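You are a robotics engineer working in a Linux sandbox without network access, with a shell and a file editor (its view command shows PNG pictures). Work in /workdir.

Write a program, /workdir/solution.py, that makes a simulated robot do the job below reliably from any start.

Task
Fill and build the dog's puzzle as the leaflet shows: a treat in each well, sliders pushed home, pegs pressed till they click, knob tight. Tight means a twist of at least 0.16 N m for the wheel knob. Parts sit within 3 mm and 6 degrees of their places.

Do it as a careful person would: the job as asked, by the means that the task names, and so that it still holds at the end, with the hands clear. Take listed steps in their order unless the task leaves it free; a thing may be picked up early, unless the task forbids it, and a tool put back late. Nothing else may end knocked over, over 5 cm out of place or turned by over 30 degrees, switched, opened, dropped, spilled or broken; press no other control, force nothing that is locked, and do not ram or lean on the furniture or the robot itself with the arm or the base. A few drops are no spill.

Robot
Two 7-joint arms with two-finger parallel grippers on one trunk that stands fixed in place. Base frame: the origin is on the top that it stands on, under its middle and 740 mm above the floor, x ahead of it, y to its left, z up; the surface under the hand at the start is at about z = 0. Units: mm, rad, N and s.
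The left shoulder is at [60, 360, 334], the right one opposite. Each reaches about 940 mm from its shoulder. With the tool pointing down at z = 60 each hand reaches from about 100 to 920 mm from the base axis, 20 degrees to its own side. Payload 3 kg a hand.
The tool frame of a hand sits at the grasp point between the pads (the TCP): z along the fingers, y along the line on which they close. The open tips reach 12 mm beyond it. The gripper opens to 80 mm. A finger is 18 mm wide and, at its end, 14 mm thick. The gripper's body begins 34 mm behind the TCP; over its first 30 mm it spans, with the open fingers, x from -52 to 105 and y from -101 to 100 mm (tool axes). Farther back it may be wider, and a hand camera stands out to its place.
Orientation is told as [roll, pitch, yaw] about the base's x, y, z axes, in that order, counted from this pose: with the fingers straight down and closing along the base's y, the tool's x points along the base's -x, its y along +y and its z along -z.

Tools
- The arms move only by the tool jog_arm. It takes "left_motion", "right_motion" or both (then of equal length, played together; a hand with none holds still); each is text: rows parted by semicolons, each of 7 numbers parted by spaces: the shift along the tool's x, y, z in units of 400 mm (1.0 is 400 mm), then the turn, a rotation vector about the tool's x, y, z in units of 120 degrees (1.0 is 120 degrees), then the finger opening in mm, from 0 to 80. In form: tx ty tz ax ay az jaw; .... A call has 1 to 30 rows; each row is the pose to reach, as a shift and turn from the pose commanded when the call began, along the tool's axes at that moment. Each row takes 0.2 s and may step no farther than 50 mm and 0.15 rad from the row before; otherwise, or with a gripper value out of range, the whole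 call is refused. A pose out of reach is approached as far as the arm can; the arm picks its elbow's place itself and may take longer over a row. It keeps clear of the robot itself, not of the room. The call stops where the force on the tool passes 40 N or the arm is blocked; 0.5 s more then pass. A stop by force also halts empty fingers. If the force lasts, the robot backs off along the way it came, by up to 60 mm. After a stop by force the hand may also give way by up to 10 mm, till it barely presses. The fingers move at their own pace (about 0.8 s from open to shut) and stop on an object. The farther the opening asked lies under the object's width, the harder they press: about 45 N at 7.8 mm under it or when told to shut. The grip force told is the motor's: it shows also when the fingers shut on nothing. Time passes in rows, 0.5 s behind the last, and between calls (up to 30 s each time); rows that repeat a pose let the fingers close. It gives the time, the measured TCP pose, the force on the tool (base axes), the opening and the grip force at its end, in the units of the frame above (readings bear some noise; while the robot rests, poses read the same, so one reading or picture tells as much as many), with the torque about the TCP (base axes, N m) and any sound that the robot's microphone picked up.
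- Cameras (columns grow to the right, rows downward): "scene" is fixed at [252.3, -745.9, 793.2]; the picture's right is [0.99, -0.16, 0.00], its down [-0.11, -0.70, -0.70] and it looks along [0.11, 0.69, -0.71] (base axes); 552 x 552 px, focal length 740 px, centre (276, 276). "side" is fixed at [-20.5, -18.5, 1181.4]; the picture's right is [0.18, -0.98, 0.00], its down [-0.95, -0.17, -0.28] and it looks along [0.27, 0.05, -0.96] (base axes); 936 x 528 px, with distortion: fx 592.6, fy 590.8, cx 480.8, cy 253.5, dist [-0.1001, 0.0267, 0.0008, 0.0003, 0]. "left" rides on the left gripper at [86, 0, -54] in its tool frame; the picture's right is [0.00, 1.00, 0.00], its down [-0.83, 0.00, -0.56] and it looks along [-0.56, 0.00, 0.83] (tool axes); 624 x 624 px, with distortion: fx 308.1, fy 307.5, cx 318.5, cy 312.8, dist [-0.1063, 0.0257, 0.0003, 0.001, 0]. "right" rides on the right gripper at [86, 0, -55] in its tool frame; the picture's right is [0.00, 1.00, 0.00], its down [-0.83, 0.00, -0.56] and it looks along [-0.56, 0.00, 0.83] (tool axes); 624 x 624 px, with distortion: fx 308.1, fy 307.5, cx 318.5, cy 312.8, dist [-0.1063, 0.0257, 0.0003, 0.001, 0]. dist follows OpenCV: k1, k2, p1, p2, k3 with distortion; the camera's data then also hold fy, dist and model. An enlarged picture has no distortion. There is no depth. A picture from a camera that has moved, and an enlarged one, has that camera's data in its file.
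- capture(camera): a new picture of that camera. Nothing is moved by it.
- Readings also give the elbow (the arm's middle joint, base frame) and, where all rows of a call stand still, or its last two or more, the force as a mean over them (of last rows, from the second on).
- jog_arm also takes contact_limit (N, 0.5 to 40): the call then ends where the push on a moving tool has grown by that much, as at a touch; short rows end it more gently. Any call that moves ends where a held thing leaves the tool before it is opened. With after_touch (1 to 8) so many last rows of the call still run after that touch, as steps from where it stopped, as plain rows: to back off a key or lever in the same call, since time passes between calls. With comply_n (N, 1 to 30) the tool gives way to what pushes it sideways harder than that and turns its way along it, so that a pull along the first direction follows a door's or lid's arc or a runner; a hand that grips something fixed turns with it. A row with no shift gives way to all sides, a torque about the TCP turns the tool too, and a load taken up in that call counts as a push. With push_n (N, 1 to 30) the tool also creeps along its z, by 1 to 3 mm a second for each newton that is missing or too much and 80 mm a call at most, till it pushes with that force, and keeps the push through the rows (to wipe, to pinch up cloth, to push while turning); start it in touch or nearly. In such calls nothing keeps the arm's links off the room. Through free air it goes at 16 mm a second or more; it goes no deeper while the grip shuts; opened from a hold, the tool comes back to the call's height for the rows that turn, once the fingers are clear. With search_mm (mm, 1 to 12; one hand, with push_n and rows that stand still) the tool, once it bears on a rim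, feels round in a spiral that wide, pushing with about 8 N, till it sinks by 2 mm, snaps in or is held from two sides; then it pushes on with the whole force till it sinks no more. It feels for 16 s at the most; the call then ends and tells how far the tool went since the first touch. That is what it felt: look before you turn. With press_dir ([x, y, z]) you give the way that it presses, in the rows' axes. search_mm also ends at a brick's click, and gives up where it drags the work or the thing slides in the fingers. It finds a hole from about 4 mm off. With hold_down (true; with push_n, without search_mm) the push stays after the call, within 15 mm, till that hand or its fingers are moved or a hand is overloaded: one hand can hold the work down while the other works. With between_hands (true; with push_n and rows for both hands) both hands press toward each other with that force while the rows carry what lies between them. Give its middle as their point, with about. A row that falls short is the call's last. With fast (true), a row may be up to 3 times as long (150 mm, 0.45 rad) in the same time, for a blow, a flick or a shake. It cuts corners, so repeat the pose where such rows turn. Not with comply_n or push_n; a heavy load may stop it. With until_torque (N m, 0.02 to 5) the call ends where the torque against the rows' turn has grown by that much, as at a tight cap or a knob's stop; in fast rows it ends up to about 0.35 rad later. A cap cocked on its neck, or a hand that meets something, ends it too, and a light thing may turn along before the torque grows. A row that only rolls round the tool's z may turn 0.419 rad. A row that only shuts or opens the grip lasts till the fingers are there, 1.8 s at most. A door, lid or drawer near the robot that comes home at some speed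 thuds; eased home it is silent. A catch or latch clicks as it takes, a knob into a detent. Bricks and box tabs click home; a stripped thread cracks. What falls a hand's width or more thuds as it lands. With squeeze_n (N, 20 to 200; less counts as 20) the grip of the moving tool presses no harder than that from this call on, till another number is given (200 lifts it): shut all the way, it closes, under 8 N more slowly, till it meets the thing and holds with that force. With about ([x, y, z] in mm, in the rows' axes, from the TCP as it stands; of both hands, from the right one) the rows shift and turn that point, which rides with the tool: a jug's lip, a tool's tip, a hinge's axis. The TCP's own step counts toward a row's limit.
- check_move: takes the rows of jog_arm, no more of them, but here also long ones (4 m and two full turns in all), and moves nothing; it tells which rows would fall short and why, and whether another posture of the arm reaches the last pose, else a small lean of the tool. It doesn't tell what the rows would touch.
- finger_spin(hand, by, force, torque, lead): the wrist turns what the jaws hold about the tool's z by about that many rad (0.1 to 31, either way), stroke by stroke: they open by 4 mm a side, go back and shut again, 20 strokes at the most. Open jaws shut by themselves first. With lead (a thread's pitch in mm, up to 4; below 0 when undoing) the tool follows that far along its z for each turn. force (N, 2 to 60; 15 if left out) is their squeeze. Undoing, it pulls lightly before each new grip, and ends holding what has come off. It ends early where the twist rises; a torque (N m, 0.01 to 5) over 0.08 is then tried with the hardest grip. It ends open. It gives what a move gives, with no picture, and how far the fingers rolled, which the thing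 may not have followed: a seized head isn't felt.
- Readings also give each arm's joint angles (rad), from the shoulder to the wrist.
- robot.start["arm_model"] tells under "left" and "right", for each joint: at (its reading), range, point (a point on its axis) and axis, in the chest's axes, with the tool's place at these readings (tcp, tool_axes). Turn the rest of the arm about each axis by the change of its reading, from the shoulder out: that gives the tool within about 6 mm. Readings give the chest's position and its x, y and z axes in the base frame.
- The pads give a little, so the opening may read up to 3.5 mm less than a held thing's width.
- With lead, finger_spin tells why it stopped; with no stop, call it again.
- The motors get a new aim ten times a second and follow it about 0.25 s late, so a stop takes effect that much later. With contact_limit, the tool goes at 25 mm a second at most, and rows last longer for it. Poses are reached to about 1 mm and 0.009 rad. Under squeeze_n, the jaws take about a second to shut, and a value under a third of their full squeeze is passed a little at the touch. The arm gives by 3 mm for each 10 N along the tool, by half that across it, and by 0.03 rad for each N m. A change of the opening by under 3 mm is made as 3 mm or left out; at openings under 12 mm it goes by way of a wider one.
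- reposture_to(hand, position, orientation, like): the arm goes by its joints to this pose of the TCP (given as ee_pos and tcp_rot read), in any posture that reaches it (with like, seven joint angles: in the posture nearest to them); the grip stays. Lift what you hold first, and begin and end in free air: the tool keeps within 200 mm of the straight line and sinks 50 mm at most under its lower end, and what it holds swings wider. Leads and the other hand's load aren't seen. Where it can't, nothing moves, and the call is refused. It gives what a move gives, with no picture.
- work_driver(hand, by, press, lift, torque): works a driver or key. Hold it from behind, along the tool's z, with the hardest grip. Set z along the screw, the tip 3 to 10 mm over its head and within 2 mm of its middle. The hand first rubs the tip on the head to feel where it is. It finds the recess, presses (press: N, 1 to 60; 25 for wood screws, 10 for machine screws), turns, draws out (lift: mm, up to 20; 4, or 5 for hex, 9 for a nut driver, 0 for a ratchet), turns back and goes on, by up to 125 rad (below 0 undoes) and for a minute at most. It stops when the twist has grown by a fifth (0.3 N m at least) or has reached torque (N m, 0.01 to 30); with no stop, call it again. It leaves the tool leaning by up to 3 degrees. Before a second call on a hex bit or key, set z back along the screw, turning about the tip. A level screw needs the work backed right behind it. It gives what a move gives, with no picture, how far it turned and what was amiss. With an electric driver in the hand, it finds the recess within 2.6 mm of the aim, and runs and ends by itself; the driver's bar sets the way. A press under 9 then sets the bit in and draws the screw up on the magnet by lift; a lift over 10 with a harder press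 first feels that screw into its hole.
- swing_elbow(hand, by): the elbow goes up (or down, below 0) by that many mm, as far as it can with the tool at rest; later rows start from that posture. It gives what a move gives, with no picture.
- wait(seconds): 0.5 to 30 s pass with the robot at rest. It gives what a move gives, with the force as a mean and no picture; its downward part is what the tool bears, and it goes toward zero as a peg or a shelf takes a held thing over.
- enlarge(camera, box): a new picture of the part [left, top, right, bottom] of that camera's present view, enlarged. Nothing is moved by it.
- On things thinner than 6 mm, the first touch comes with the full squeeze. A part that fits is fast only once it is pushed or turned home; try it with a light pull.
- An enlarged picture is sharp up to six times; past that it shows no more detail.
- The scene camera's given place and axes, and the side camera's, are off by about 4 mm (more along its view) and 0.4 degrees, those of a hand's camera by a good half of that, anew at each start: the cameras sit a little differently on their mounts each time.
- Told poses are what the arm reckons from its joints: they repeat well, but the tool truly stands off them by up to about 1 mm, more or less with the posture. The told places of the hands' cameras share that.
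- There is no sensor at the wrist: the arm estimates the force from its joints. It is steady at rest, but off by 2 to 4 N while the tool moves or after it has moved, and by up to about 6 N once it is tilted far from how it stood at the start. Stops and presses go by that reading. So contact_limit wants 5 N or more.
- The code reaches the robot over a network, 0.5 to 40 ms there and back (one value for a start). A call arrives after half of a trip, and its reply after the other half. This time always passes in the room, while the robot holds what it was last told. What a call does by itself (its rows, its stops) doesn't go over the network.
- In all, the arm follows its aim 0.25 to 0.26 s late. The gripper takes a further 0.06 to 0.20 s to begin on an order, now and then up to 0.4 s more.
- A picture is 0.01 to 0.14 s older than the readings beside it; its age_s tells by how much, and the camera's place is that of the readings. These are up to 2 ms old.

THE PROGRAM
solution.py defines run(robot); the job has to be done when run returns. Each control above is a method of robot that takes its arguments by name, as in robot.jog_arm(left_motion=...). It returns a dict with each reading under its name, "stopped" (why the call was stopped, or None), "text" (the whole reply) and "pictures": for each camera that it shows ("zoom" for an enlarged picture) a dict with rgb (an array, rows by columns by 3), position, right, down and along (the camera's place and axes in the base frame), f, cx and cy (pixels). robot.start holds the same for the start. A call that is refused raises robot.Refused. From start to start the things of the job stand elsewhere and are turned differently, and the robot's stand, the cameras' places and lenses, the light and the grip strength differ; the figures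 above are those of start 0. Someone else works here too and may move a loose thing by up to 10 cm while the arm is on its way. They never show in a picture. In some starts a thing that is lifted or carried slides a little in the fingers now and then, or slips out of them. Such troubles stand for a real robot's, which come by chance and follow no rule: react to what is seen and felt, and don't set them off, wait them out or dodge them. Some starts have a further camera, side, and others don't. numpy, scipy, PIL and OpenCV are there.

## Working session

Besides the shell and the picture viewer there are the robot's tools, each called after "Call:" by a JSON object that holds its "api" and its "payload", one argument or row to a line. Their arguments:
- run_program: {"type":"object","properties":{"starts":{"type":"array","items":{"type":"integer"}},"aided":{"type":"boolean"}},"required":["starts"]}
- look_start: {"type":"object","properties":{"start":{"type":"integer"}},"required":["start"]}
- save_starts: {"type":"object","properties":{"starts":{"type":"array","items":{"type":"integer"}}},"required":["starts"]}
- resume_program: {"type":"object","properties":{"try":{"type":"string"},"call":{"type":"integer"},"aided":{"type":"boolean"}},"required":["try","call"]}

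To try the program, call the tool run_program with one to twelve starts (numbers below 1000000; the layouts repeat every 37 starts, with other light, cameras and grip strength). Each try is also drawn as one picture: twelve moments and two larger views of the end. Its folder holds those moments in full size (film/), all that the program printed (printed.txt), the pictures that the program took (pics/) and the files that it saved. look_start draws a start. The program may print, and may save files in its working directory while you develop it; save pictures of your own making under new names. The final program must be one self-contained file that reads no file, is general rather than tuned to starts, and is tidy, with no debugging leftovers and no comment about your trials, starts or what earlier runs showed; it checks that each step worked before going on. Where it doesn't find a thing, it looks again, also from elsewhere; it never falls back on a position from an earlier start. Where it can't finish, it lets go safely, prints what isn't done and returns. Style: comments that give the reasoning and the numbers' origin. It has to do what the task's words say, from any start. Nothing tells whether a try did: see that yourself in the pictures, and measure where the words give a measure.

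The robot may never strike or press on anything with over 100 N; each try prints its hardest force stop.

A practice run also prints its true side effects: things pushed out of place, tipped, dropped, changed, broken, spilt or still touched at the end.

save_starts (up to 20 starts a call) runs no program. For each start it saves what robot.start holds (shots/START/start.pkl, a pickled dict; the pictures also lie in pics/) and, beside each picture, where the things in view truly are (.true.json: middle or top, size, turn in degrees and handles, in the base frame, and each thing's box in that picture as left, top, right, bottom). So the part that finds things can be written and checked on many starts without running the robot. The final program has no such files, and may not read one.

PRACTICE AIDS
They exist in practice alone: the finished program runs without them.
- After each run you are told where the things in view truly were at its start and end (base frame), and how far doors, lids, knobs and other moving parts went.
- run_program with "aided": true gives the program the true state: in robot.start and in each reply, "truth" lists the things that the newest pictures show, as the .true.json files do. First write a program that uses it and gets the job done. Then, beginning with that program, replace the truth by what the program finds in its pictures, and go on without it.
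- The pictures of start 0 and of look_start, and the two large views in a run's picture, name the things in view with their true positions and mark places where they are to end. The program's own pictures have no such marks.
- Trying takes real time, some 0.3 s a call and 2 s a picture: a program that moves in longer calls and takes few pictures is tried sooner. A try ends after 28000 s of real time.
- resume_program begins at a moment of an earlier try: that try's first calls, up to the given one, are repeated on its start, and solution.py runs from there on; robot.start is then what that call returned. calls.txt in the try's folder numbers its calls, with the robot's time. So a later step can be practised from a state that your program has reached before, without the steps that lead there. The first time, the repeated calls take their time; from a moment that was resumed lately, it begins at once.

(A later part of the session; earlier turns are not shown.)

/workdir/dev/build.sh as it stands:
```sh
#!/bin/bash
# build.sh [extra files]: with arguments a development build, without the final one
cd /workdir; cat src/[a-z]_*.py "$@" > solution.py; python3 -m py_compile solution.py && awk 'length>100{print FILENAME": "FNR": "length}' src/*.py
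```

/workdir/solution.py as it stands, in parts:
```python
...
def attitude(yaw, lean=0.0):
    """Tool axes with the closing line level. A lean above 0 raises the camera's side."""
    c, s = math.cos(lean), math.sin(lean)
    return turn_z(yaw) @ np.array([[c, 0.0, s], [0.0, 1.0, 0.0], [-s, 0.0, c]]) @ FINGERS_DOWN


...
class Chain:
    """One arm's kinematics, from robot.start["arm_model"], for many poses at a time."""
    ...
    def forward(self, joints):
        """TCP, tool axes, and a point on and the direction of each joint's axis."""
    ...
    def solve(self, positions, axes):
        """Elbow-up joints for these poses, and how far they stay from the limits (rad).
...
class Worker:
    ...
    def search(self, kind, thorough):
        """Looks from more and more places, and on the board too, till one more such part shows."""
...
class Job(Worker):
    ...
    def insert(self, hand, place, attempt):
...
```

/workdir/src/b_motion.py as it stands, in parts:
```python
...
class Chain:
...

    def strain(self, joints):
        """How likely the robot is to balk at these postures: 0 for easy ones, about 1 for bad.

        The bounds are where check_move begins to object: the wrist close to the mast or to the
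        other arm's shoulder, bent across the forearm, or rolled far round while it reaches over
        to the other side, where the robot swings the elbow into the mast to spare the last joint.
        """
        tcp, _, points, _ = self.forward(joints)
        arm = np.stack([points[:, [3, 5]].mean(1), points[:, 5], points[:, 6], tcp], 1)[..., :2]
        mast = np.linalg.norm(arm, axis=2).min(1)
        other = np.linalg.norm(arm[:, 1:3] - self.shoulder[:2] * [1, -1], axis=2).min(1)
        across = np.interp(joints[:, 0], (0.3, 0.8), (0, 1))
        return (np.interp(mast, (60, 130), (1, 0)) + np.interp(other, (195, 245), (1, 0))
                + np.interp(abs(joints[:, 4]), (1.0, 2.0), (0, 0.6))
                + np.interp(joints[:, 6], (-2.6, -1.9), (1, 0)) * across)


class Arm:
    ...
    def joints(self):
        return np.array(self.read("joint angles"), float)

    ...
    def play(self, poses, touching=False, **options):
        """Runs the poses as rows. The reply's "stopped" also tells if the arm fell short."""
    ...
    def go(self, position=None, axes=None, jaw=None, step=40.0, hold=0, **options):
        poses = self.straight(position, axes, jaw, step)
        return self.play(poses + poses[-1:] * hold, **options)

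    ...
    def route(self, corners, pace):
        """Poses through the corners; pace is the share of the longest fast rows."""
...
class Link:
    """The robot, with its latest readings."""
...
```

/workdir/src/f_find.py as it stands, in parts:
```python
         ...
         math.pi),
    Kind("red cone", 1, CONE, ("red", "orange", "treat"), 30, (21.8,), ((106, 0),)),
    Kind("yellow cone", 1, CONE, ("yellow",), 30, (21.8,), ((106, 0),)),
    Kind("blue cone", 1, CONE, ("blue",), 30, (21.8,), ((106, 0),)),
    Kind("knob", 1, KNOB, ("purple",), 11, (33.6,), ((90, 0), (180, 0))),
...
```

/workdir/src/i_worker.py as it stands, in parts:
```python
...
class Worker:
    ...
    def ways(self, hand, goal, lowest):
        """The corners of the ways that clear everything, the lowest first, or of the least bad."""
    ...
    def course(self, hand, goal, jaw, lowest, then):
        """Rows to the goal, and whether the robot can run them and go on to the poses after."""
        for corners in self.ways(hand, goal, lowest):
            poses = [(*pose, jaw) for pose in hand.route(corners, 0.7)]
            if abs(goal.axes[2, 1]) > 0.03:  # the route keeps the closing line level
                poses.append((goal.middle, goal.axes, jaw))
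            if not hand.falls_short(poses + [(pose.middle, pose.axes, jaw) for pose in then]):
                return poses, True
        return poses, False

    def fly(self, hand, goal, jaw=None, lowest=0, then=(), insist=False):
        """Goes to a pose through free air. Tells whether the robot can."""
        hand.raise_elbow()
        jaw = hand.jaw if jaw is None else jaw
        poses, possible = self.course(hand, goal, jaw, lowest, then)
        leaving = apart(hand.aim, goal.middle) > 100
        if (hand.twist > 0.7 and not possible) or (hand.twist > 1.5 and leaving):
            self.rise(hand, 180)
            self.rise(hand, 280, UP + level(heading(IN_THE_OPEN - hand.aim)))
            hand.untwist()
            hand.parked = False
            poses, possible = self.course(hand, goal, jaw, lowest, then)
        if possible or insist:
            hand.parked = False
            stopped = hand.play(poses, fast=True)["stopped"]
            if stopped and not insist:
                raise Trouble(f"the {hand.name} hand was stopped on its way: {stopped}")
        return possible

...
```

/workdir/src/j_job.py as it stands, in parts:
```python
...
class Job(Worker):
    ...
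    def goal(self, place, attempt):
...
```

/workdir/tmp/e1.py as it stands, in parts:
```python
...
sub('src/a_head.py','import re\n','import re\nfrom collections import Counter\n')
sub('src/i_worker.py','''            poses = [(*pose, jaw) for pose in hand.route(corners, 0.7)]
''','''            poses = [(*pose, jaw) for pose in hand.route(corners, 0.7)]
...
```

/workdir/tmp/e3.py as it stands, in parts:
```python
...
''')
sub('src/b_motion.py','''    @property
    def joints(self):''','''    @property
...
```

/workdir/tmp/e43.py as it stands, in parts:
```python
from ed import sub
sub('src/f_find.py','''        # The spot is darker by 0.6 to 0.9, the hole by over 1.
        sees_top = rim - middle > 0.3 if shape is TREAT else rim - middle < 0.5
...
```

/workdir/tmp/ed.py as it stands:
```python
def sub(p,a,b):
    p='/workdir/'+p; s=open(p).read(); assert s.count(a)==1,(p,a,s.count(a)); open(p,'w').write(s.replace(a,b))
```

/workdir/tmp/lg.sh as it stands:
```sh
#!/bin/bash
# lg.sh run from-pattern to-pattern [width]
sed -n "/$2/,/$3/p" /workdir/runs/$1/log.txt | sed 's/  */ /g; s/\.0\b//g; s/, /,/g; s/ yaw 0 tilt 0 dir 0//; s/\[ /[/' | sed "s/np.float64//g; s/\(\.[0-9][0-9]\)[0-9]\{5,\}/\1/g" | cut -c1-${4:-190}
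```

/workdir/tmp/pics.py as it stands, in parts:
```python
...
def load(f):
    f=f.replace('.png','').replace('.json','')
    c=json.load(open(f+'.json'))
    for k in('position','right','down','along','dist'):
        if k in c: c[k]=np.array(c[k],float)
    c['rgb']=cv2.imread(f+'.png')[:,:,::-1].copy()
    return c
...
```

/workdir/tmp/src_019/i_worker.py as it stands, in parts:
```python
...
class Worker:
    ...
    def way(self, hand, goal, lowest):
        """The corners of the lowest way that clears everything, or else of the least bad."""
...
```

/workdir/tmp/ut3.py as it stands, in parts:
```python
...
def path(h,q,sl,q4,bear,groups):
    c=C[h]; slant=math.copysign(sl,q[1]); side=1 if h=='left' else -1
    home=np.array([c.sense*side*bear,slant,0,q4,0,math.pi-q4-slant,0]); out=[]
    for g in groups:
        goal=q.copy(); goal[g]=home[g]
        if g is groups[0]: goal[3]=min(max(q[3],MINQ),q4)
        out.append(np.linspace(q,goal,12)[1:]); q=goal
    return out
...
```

```bash
cd /workdir; for s in 751 759 772 764 775; do echo "## $s"; awk '/====/{h=$0} /passed its limit/{print h; print}' runs/042_start$s/log.txt | sed 's/  */ /g; s/(the readings.*measured one//' | cut -c1-220; done; echo; bash tmp/lg.sh 042_start759 '==== second peg attempt 0' '==== yellow cone' 300 | head -70
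```

```text
## 751
[ 653.0] ==== second peg attempt 0 call 407
[ 681.6] call jog_arm left {} heard: snap | stopped in row 2 (left hand): the force on the tool passed its limit at 40 N  at [428.7, -111.8, 63.2] F [-1.3, 0.4, 1.3] q3 0.05
## 759
[ 691.4] ==== blue cone attempt 0 call 469
[ 697.2] call jog_arm right {'squeeze_n': 40} stopped in row 1 (right hand): the force on the tool passed its limit at 40 N  at [217.7, 138.0, 37.2] F [-1.0, -0.3, 0.7] q3 0.33
## 772
[ 498.1] ==== first peg attempt 0 call 297
[ 534.5] call jog_arm left {} heard: snap | stopped in row 2 (left hand): the force on the tool passed its limit at 40 N  at [123.5, 4.9, 65.6] F [-0.1, -1.7, 1.4] q3 0.13
## 764
[ 639.3] ==== blue cone attempt 0 call 404
[ 657.8] call jog_arm left {'contact_limit': 8.0} stopped in row 3 (left hand): the force on the tool passed its limit at 40 N  at [299.3, -91.5, 60.2] F [-2.1, 3.3, 2.1] q3 0.28
## 775
[ 498.6] ==== first peg attempt 0 call 292
[ 563.4] call jog_arm right {} heard: snap | stopped in row 2 (right hand): the force on the tool passed its limit at 40 N  at [351.6, 284.2, 63.5] F [-2.7, 0.0, 1.9] q3 0.23
[ 694.5] ==== blue cone attempt 0 call 444
[ 707.6] call jog_arm left {'squeeze_n': 40} stopped in row 1 (left hand): the force on the tool passed its limit at 40 N  at [186.4, -121.2, 37.4] F [0.6, -1.8, 3.6] q3 0.34

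[592.1] ==== second peg attempt 0 call 368
[592.1] plan peg [540.6,106.9,9] yaw -65.7 tilt 90 dir -156 -> ((4.91),'right',([300,12,0.5],1.57,-2.35)) 1.9s
[596.1] approach right [531.5,102.7,15] yaw 24 lean -0 hover 75 cost 0.3 ok q [0.5,0.7,0.3,1.7,-0.3,0.7,0.5]
[596.1] locate v140 peg [540.6,106.9,9] -> [541.2,106.4,9] yaw -65.7 tilt 90 dir -156 0.86 0.99 [] 0.1s
[596.1] plan peg [541.2,106.4,9] yaw -65.7 tilt 90 dir -156 -> ((4.62),'right',([300,12,0.5],1.57,-2.35)) 1.9s
[601] lower right err [0.1,0.1,0.5] F [-0.4,0.2,-0.5]
[602.8] grip peg gap 16.7 load [-9.8,0,6.4] 
[602.8] set_down
[604.6] approach right [293.1,5.1,15.9] yaw 45 lean -0 hover 75.95 cost 0 ok q [0.5,0.3,0.4,2.6,-0.3,0.3,0.5]
[604.6] load v142 [-9.9,0.7,6.3] change [-0.1,0.7,-0.2] [0,-0,0] score [0.86,0.87,0.87] base [299.2,12.4,68.9] yaw -45.2 tilt 90 dir -135 []
[607.2] lower right err [0,0.5,0] F [-0.5,0.6,1.3]
[609] locate v144 peg [300.1,12.5,9] -> [299.4,12.5,9] yaw -45.1 tilt 90 dir -135 0.85 0.99 [] 0.1s
[609] plan peg [299.4,12.5,9] yaw -45.1 tilt 90 dir -135 -> ((3.1),'left',None) 0.0s
[616.9] approach left [288.1,1.2,16] yaw -135 lean 50 hover 76.01 cost 1.69 ok q [0.4,0.7,0.9,2.3,-1.2,1.5,-0.2]
[616.9] locate v146 peg [299.4,12.5,9] -> [299.6,11.6,9] yaw -45.1 tilt 90 dir -135 0.88 0.97 [] 0.1s
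[616.9] plan peg [299.6,11.6,9] yaw -45.1 tilt 90 dir -135 -> ((2.61),'left',None) 0.0s
[619.8] lower left err [0.1,0.5,-0.2] F [-2.2,0.1,1.6]
[622.4] grip peg gap 16.5 load [4.7,0,16.4] 
[623.8] call swing_elbow left {'by': 37.39} at [287.9,0.4,85.3] F [-0.6,1.4,-0.8] q3 0.45
[626.4] approach left [383.3,147.9,57.4] yaw -150 lean -40 hover 117.38 cost 1.65 ok q [-0.2,0.2,0.6,2.5,0.5,1,-2.6]
[626.4] board [147] [378.7,262.1] -86.78 score 0.79 moved [-0.3,-0.6] [([380,263,37],-87,0)]
[626.4] load v148 [4.6,0,16.3] change [-0.1,0,-0.1] [0,0,-0] score [0.89,0.93,0.93] base [377.8,143.7,102.1] yaw -59.9 tilt 0 dir 163 []
[629.1] lower left err [0.7,0.3,0.6] F [1.2,-1.5,5.1]
[632.8] approach left [377.3,143.8,78] yaw -120 lean 17 hover 138 cost 0.3 ok q [0,-0.1,0.7,2.7,-0.5,0.6,-1]
[632.8] board [149] [379.6,262.9] -86.72 score 0.91 moved [0.9,0.8] [([380,263,37],-87,0)]
[632.8] inspect v149 second peg -> [118.1,-8.1,41] yaw -0 tilt 0 dir 0 0.83 [118.1,-8.1,41] yaw -0 tilt 0 dir 0 []
[634.1] approach left [378.3,144.6,71] yaw -90 lean -0 hover 131 cost 0.33 ok q [0,-0.1,0.6,2.8,0.1,0.4,-1]
[634.1] board [151] [379.1,262.7] -86.72 score 0.86 moved [-0.5,-0.1] [([380,263,37],-87,0)]
[636.6] lower left err [0,0.7,0.5] F [-0.6,0.8,0.9]
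[638.3] call jog_arm left {} at [378.3,144.1,66.9] F [-1.8,2,9] q3 0.43
[639.2] call jog_arm left {} heard: snap at [378,144.5,63.6] F [-2.3,2.3,10.6] q3 0.41
[640.4] board [152] [379.4,262.7] -86.7 score 0.86 moved [0.3,-0] [([380,263,37],-87,0)]
[640.4] inspect v152 second peg -> [118.2,-7.8,35] yaw -0 tilt 0 dir 0 0.88 [118.2,-7.8,35] yaw -0 tilt 0 dir 0 []
[640.4] ==== red cone attempt 0 call 412
[640.4] plan red cone [549.2,-26,20.5] -> ((0.5),'right',None) 0.1s
[645.9] approach right [549.2,-26,36] yaw 90 lean -0 hover 96 cost 0.5 ok q [0.3,0.5,0.3,2.1,-0.3,0.6,-0.8]
[645.9] locate v155 red cone [549.2,-26,20.5] -> [550,-26.1,20.5] 0.87 0.99 [([550,-27,21],-179,0)] 0.1s
[645.9] plan red cone [550,-26.1,20.5] -> ((0.02),'right',None) 0.1s
[648.9] lower right err [0.3,0.9,0.4] F [-1.2,0,-0.1]
[651.1] grip red cone gap 20.8 load [1,0,16.7] 
[653.2] call jog_arm right {'fast': True} the right forearm leant on something,up to 25 N | stopped in row 7 (right hand): the arm was blocked; the commanded pose is now the measured one at [311.7,315.3,157.9] F [0,0.5,-0.7] q3 0.56
red cone: the right hand was stopped on its way: stopped in row 7 (right hand): the arm was blocked; the commanded pose is now the measured one
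[654] call jog_arm right {} the left upper arm leant on something,up to 5 N at [312,315.6,159.6] F [0.3,1.2,-1.8] q3 0.56
[654] ==== red cone attempt 1 call 422
[654.7] call jog_arm right {'fast': True} stopped in row 1 (left hand): the arm was blocked (upper arm on the other arm); the commanded pose is now the measured one at [312,315.7,159.5] F [-0.5,-0.3,-0.8] q3 0.56
red cone: the right hand was stopped on its way: stopped in row 1 (left hand): the arm was blocked (upper arm on the other arm); the commanded pose is now the measured one
[655.4] ==== red cone attempt 2 call 424
[656.1] call jog_arm right {'fast': True} stopped in row 1 (right hand): the arm was blocked (forearm on the other arm); the commanded pose is now the measured one at [311.8,315.6,160.9] F [0,0.6,-1.4] q3 0.56
red cone: the right hand was stopped on its way: stopped in row 1 (right hand): the arm was blocked (forearm on the other arm); the commanded pose is now the measured one
[656.1] set_down
[657.9] approach right [251.7,13,37.7] yaw 105 lean -0 hover 97.7 cost 0 ok q [0.4,0.2,0.7,2.7,-0.3,0.4,-0.5]
[657.9] load v157 [1,0.1,16.7] change [-0,0.1,-0] [0,-0,0] score [0.87,0.87,0.88] base [252,11.4,81.2] yaw 14.9 tilt 0 dir -102 [([252,11,81],-164,0)]
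[660.4] lower right err [-0.1,-0.7,0.3] F [0.6,0.6,-0.8]
[662.4] locate v159 red cone [251.9,11.2,20.5] -> [251.2,11.5,20.5] 0.86 0.98 [([252,11,21],-164,0)] 0.1s
[662.4] ==== red cone attempt 3 call 434
[662.4] plan red cone [251.2,11.5,20.5] -> ((0.05),'right',None) 0.1s
[664.2] approach right [251.2,11.5,36] yaw 105 lean -0 hover 96 cost 0.02 ok q [0.4,0.2,0.7,2.7,-0.3,0.4,-0.5]
[664.2] locate v161 red cone [251.2,11.5,20.5] -> [251.4,11.8,20.5] 0.84 0.98 [([252,11,21],-164,0)] 0.2s
[664.2] plan red cone [251.4,11.8,20.5] -> ((0.06),'right',None) 0.1s
[667.2] lower right err [-0.2,-0.3,0.2] F [-0.9,0,2.2]
[669.2] grip red cone gap 20.9 load [-0.3,-0,16.2] 
[671] approach right [312.6,312.8,60.7] yaw 150 lean -0 hover 120.7 cost 0 ok q [0.7,0.9,0.6,1.5,-0.6,1,-1.1]
[671] board [162] [379.3,262.6] -86.74 score 0.83 moved [-0.2,-0.1] [([380,263,37],-87,0)]
[671] load v163 [-0.1,0.1,16.3] change [0.1,0.1,0.1] [0,-0,-0] score [0.84,0.85,0.86] base [312,312.2,104.1] yaw 45 tilt 0 dir -75 [([313,312,105],-119,0)]
[673.5] lower right err [-0.3,0.6,0.2] F [-0.7,-1.9,1.3]
[675.4] board [164] [379,262.8] -86.75 score 0.83 moved [-0.3,0.2] [([380,263,37],-87,0)]
[675.4] inspect v164 red cone -> [-54.3,-63.9,44.5] yaw -0 tilt 0 dir 0 0.84 [-54.3,-63.9,44.5] yaw -0 tilt 0 dir 0 [([-53.8,-63.1,45],-31.3,0)]
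[675.4] ==== yellow cone attempt 0 call 450
[712] ==== second peg attempt 0 call 499
[713.6] approach right [377.8,144.7,72] yaw 180 lean 17 hover 132 cost 0.3 ok q [0.5,0.5,0.5,2.1,-0.9,0.6,-1.4]
```

```bash
cd /workdir; grep -n "" runs/042_start759/calls.txt | awk -F: '$1>=505 && $1<=530' | cut -c1-200 | head -40; head -3 runs/042_start759/calls.txt | cut -c1-200; bash tmp/lg.sh 042_start764 '==== blue cone attempt 0' '==== wheel' 260 | head -16; grep -l "leant on\|on the other arm" runs/0[34]*/log.txt
```

```text
505:505 661.5 s jog_arm
506:506 662.4 s jog_arm
507:507 662.5 s capture
508:508 662.5 s enlarge
509:509 663.0 s check_move
510:510 664.2 s jog_arm
511:511 664.2 s capture
512:512 664.3 s enlarge
513:513 665.7 s jog_arm
514:514 667.2 s jog_arm
515:515 668.2 s jog_arm
516:516 669.2 s jog_arm
517:517 669.3 s check_move
518:518 671.0 s jog_arm
519:519 671.0 s capture
520:520 671.2 s enlarge
521:521 672.4 s jog_arm
522:522 673.5 s jog_arm
523:523 674.5 s jog_arm
524:524 675.4 s jog_arm
525:525 675.4 s capture
526:526 675.5 s enlarge
527:527 675.8 s check_move
528:528 678.3 s jog_arm
529:529 678.3 s capture
530:530 678.4 s enlarge
1 0.1 s check_move
2 3.0 s jog_arm
3 4.1 s swing_elbow
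[639.3] ==== blue cone attempt 0 call 404
[639.3] plan blue cone [392.4,-193.6,20.5] -> ((0.5),'left',None) 0.1s
[643.7] call swing_elbow left {'by': 21.69} at [319.7,688.5,350.4] F [0.2,1.3,0.3] q3 -0.44
[647.3] approach left [392.4,-193.6,36] yaw 30 lean -0 hover 96 cost 0.5 ok q [0.8,0.6,0.3,1.8,-0.2,0.7,1.7]
[647.3] locate v142 blue cone [392.4,-193.6,20.5] -> [392.6,-192.9,20.5] 0.85 0.94 [([392,-193,21],19,0)] 0.1s
[647.3] plan blue cone [392.6,-192.9,20.5] -> ((0.02),'left',None) 0.1s
[650.5] lower left err [0.4,0.5,-1.1] F [-1.5,2.9,0.8]
[652.4] grip blue cone gap 23.1 load [0.5,-0,14.3] 
[654.2] approach left [298.2,-91.5,58.8] yaw 30 lean -0 hover 118.8 cost 0 ok q [0.8,0.3,0.3,2.4,-0.2,0.5,1.7]
[654.2] board [143] [248,-25] -2.88 score 0.84 moved [1.1,0.1] [([247,-25,37],-3,0)]
[654.2] load v144 [0.5,0.1,14.2] change [-0.1,0.1,-0.1] [-0,-0,0] score [0.85,0.86,0.87] base [297,-92.3,103.7] yaw 0.1 tilt 0 dir 120 [([296,-93,104],19,0)]
[657.8] call jog_arm left {'contact_limit': 8} stopped in row 3 (left hand): the force on the tool passed its limit at 40 N (the readings are from after the stop); the commanded pose is now the measured one at [299.3,-91.5,60.2] F [-2.1,3.3,2.1] q3 0.28
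[657.8] lower left err [0.1,0,1.5] F [-2.1,3.3,2.1]
[659.8] board [145] [248.4,-25.1] -2.91 score 0.81 moved [0.4,-0.1] [([247,-25,37],-3,0)]
[659.8] inspect v145 blue cone -> [54.2,-63.9,44.5] 0.84 [54.2,-63.9,44.5] yaw 0 tilt 0 dir 0 [([53,-64.3,45],21.9,0)]
[659.8] ==== wheel attempt 0 call 422
runs/042_start759/log.txt
```

```bash
cd /workdir; awk '$2>=640 && $2<=656.2' runs/042_start759/calls.txt | tr '\n' ';'; cat > dev/t_read.py <<'E'
def MAIN(robot):
    s=robot.start
    for k in s:
        if k.startswith(('left_','right_')): print(k,s[k])
    pickle.dump({k:v for k,v in s.items() if k!='pictures'},open('state.pkl','wb'))
    for cam in ('scene','side'):
        try:
            p=robot.capture(camera=cam)['pictures'][cam]; cv2.imwrite(cam+'_now.png',p['rgb'][...,::-1])
        except Exception as e: print(e)
    _K['link']=Link(robot)
E
dev/build.sh dev/wrap.py dev/t_read.py
```

```text
478 640.4 s jog_arm;479 640.4 s capture;480 640.5 s enlarge;481 640.9 s check_move;482 643.2 s jog_arm;483 643.2 s check_move;484 645.9 s jog_arm;485 645.9 s capture;486 646.0 s enlarge;487 647.3 s jog_arm;488 648.9 s jog_arm;489 650.0 s jog_arm;490 651.1 s jog_arm;491 651.1 s check_move;492 653.2 s jog_arm;493 654.0 s jog_arm;494 654.0 s check_move;495 654.7 s jog_arm;496 655.4 s jog_arm;497 655.5 s check_move;498 656.1 s jog_arm;
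```

Call:
{"api": "resume_program", "payload": {
  "try": "042_start759",
  "call": 492
}}

```text
start 759: the program ran to its end; ended at 653 s after 2 calls; force stops 0; side effects: puzzle cone red is still touched; picture: runs/043_start759/film.png
truly, at the start (base frame, mm): puzzle board middle [381.0, 264.0, 37.0], turned -86.0 degrees; round dog treat middle [454.0, 685.0, 8.0], turned 26.0 degrees; round dog treat middle [124.0, 604.0, 8.0], turned -56.0 degrees; round dog treat middle [458.0, 607.0, 8.0], turned 60.0 degrees; round dog treat middle [97.0, 661.0, 8.0], turned 37.0 degrees; round dog treat middle [100.0, 476.0, 8.0], turned -97.0 degrees; round dog treat middle [563.0, 340.0, 8.0], turned 168.0 degrees; round dog treat middle [427.0, 502.0, 8.0], turned 90.0 degrees; round dog treat middle [516.0, 455.0, 8.0], turned 163.0 degrees; window wheel middle [555.0, 547.0, 11.0], turned -89.0 degrees; wheel collar middle [494.0, 756.0, 5.0], turned 140.0 degrees; puzzle slider middle [247.0, 6.0, 14.0], turned -174.0 degrees; puzzle slider middle [455.0, -102.0, 14.0], turned -34.0 degrees; red cone middle [550.0, -27.0, 21.0], turned -179.0 degrees; yellow cone middle [556.0, 179.0, 21.0], turned -23.0 degrees; blue cone middle [217.0, 137.0, 21.0], turned 20.0 degrees
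truly, at the end (base frame, mm): puzzle board middle [380.0, 263.0, 37.0], turned -87.0 degrees; round dog treat middle [450.0, 267.0, 16.0], turned -19.0 degrees; round dog treat middle [316.0, 259.0, 16.0], turned -131.0 degrees; round dog treat middle [403.0, 291.0, 16.0], turned -1.0 degrees; round dog treat middle [312.0, 314.0, 16.0], turned -159.0 degrees; round dog treat middle [320.0, 205.0, 16.0], turned -98.0 degrees; round dog treat middle [449.0, 149.0, 16.0], turned 150.0 degrees; round dog treat middle [435.0, 384.0, 16.0], turned 76.0 degrees; round dog treat middle [407.0, 238.0, 16.0], turned 132.0 degrees; window wheel middle [420.0, 265.0, 42.0], turned -86.0 degrees; wheel collar middle [419.0, 266.0, 58.0], turned 80.0 degrees; puzzle slider middle [435.0, 384.0, 45.0], turned -87.0 degrees; puzzle slider middle [449.0, 149.0, 45.0], turned -87.0 degrees; red cone middle [313.0, 314.0, 141.0], turned -149.0 degrees; yellow cone middle [556.0, 179.0, 21.0], turned -23.0 degrees; blue cone middle [217.0, 137.0, 21.0], turned 20.0 degrees
left_ee_pos [322.7, 687.8, 351.7]
left_tcp_rot [0.005, 0.002, 0.897]
left_contact_force [-0.7, 1.7, -1.2]
left_ft_torque [-0.28, -0.09, 0.07]
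left_finger_gap 0.0
left_finger_force 33.2
left_joint angles [-1.016, -0.405, 0.113, 2.438, 0.044, 1.108, -0.035]
left_elbow [42.0, 313.1, 656.9]
right_ee_pos [311.7, 315.4, 157.9]
right_tcp_rot [-0.012, 0.016, 2.088]
right_contact_force [0.0, 0.5, -0.7]
right_ft_torque [0.18, 0.08, -0.04]
right_finger_gap 20.8
right_finger_force 43.1
right_joint angles [0.799, 0.81, 0.559, 1.438, -0.489, 1.033, -0.614]
right_elbow [221.9, -130.8, 500.9]
 t 653.2
```

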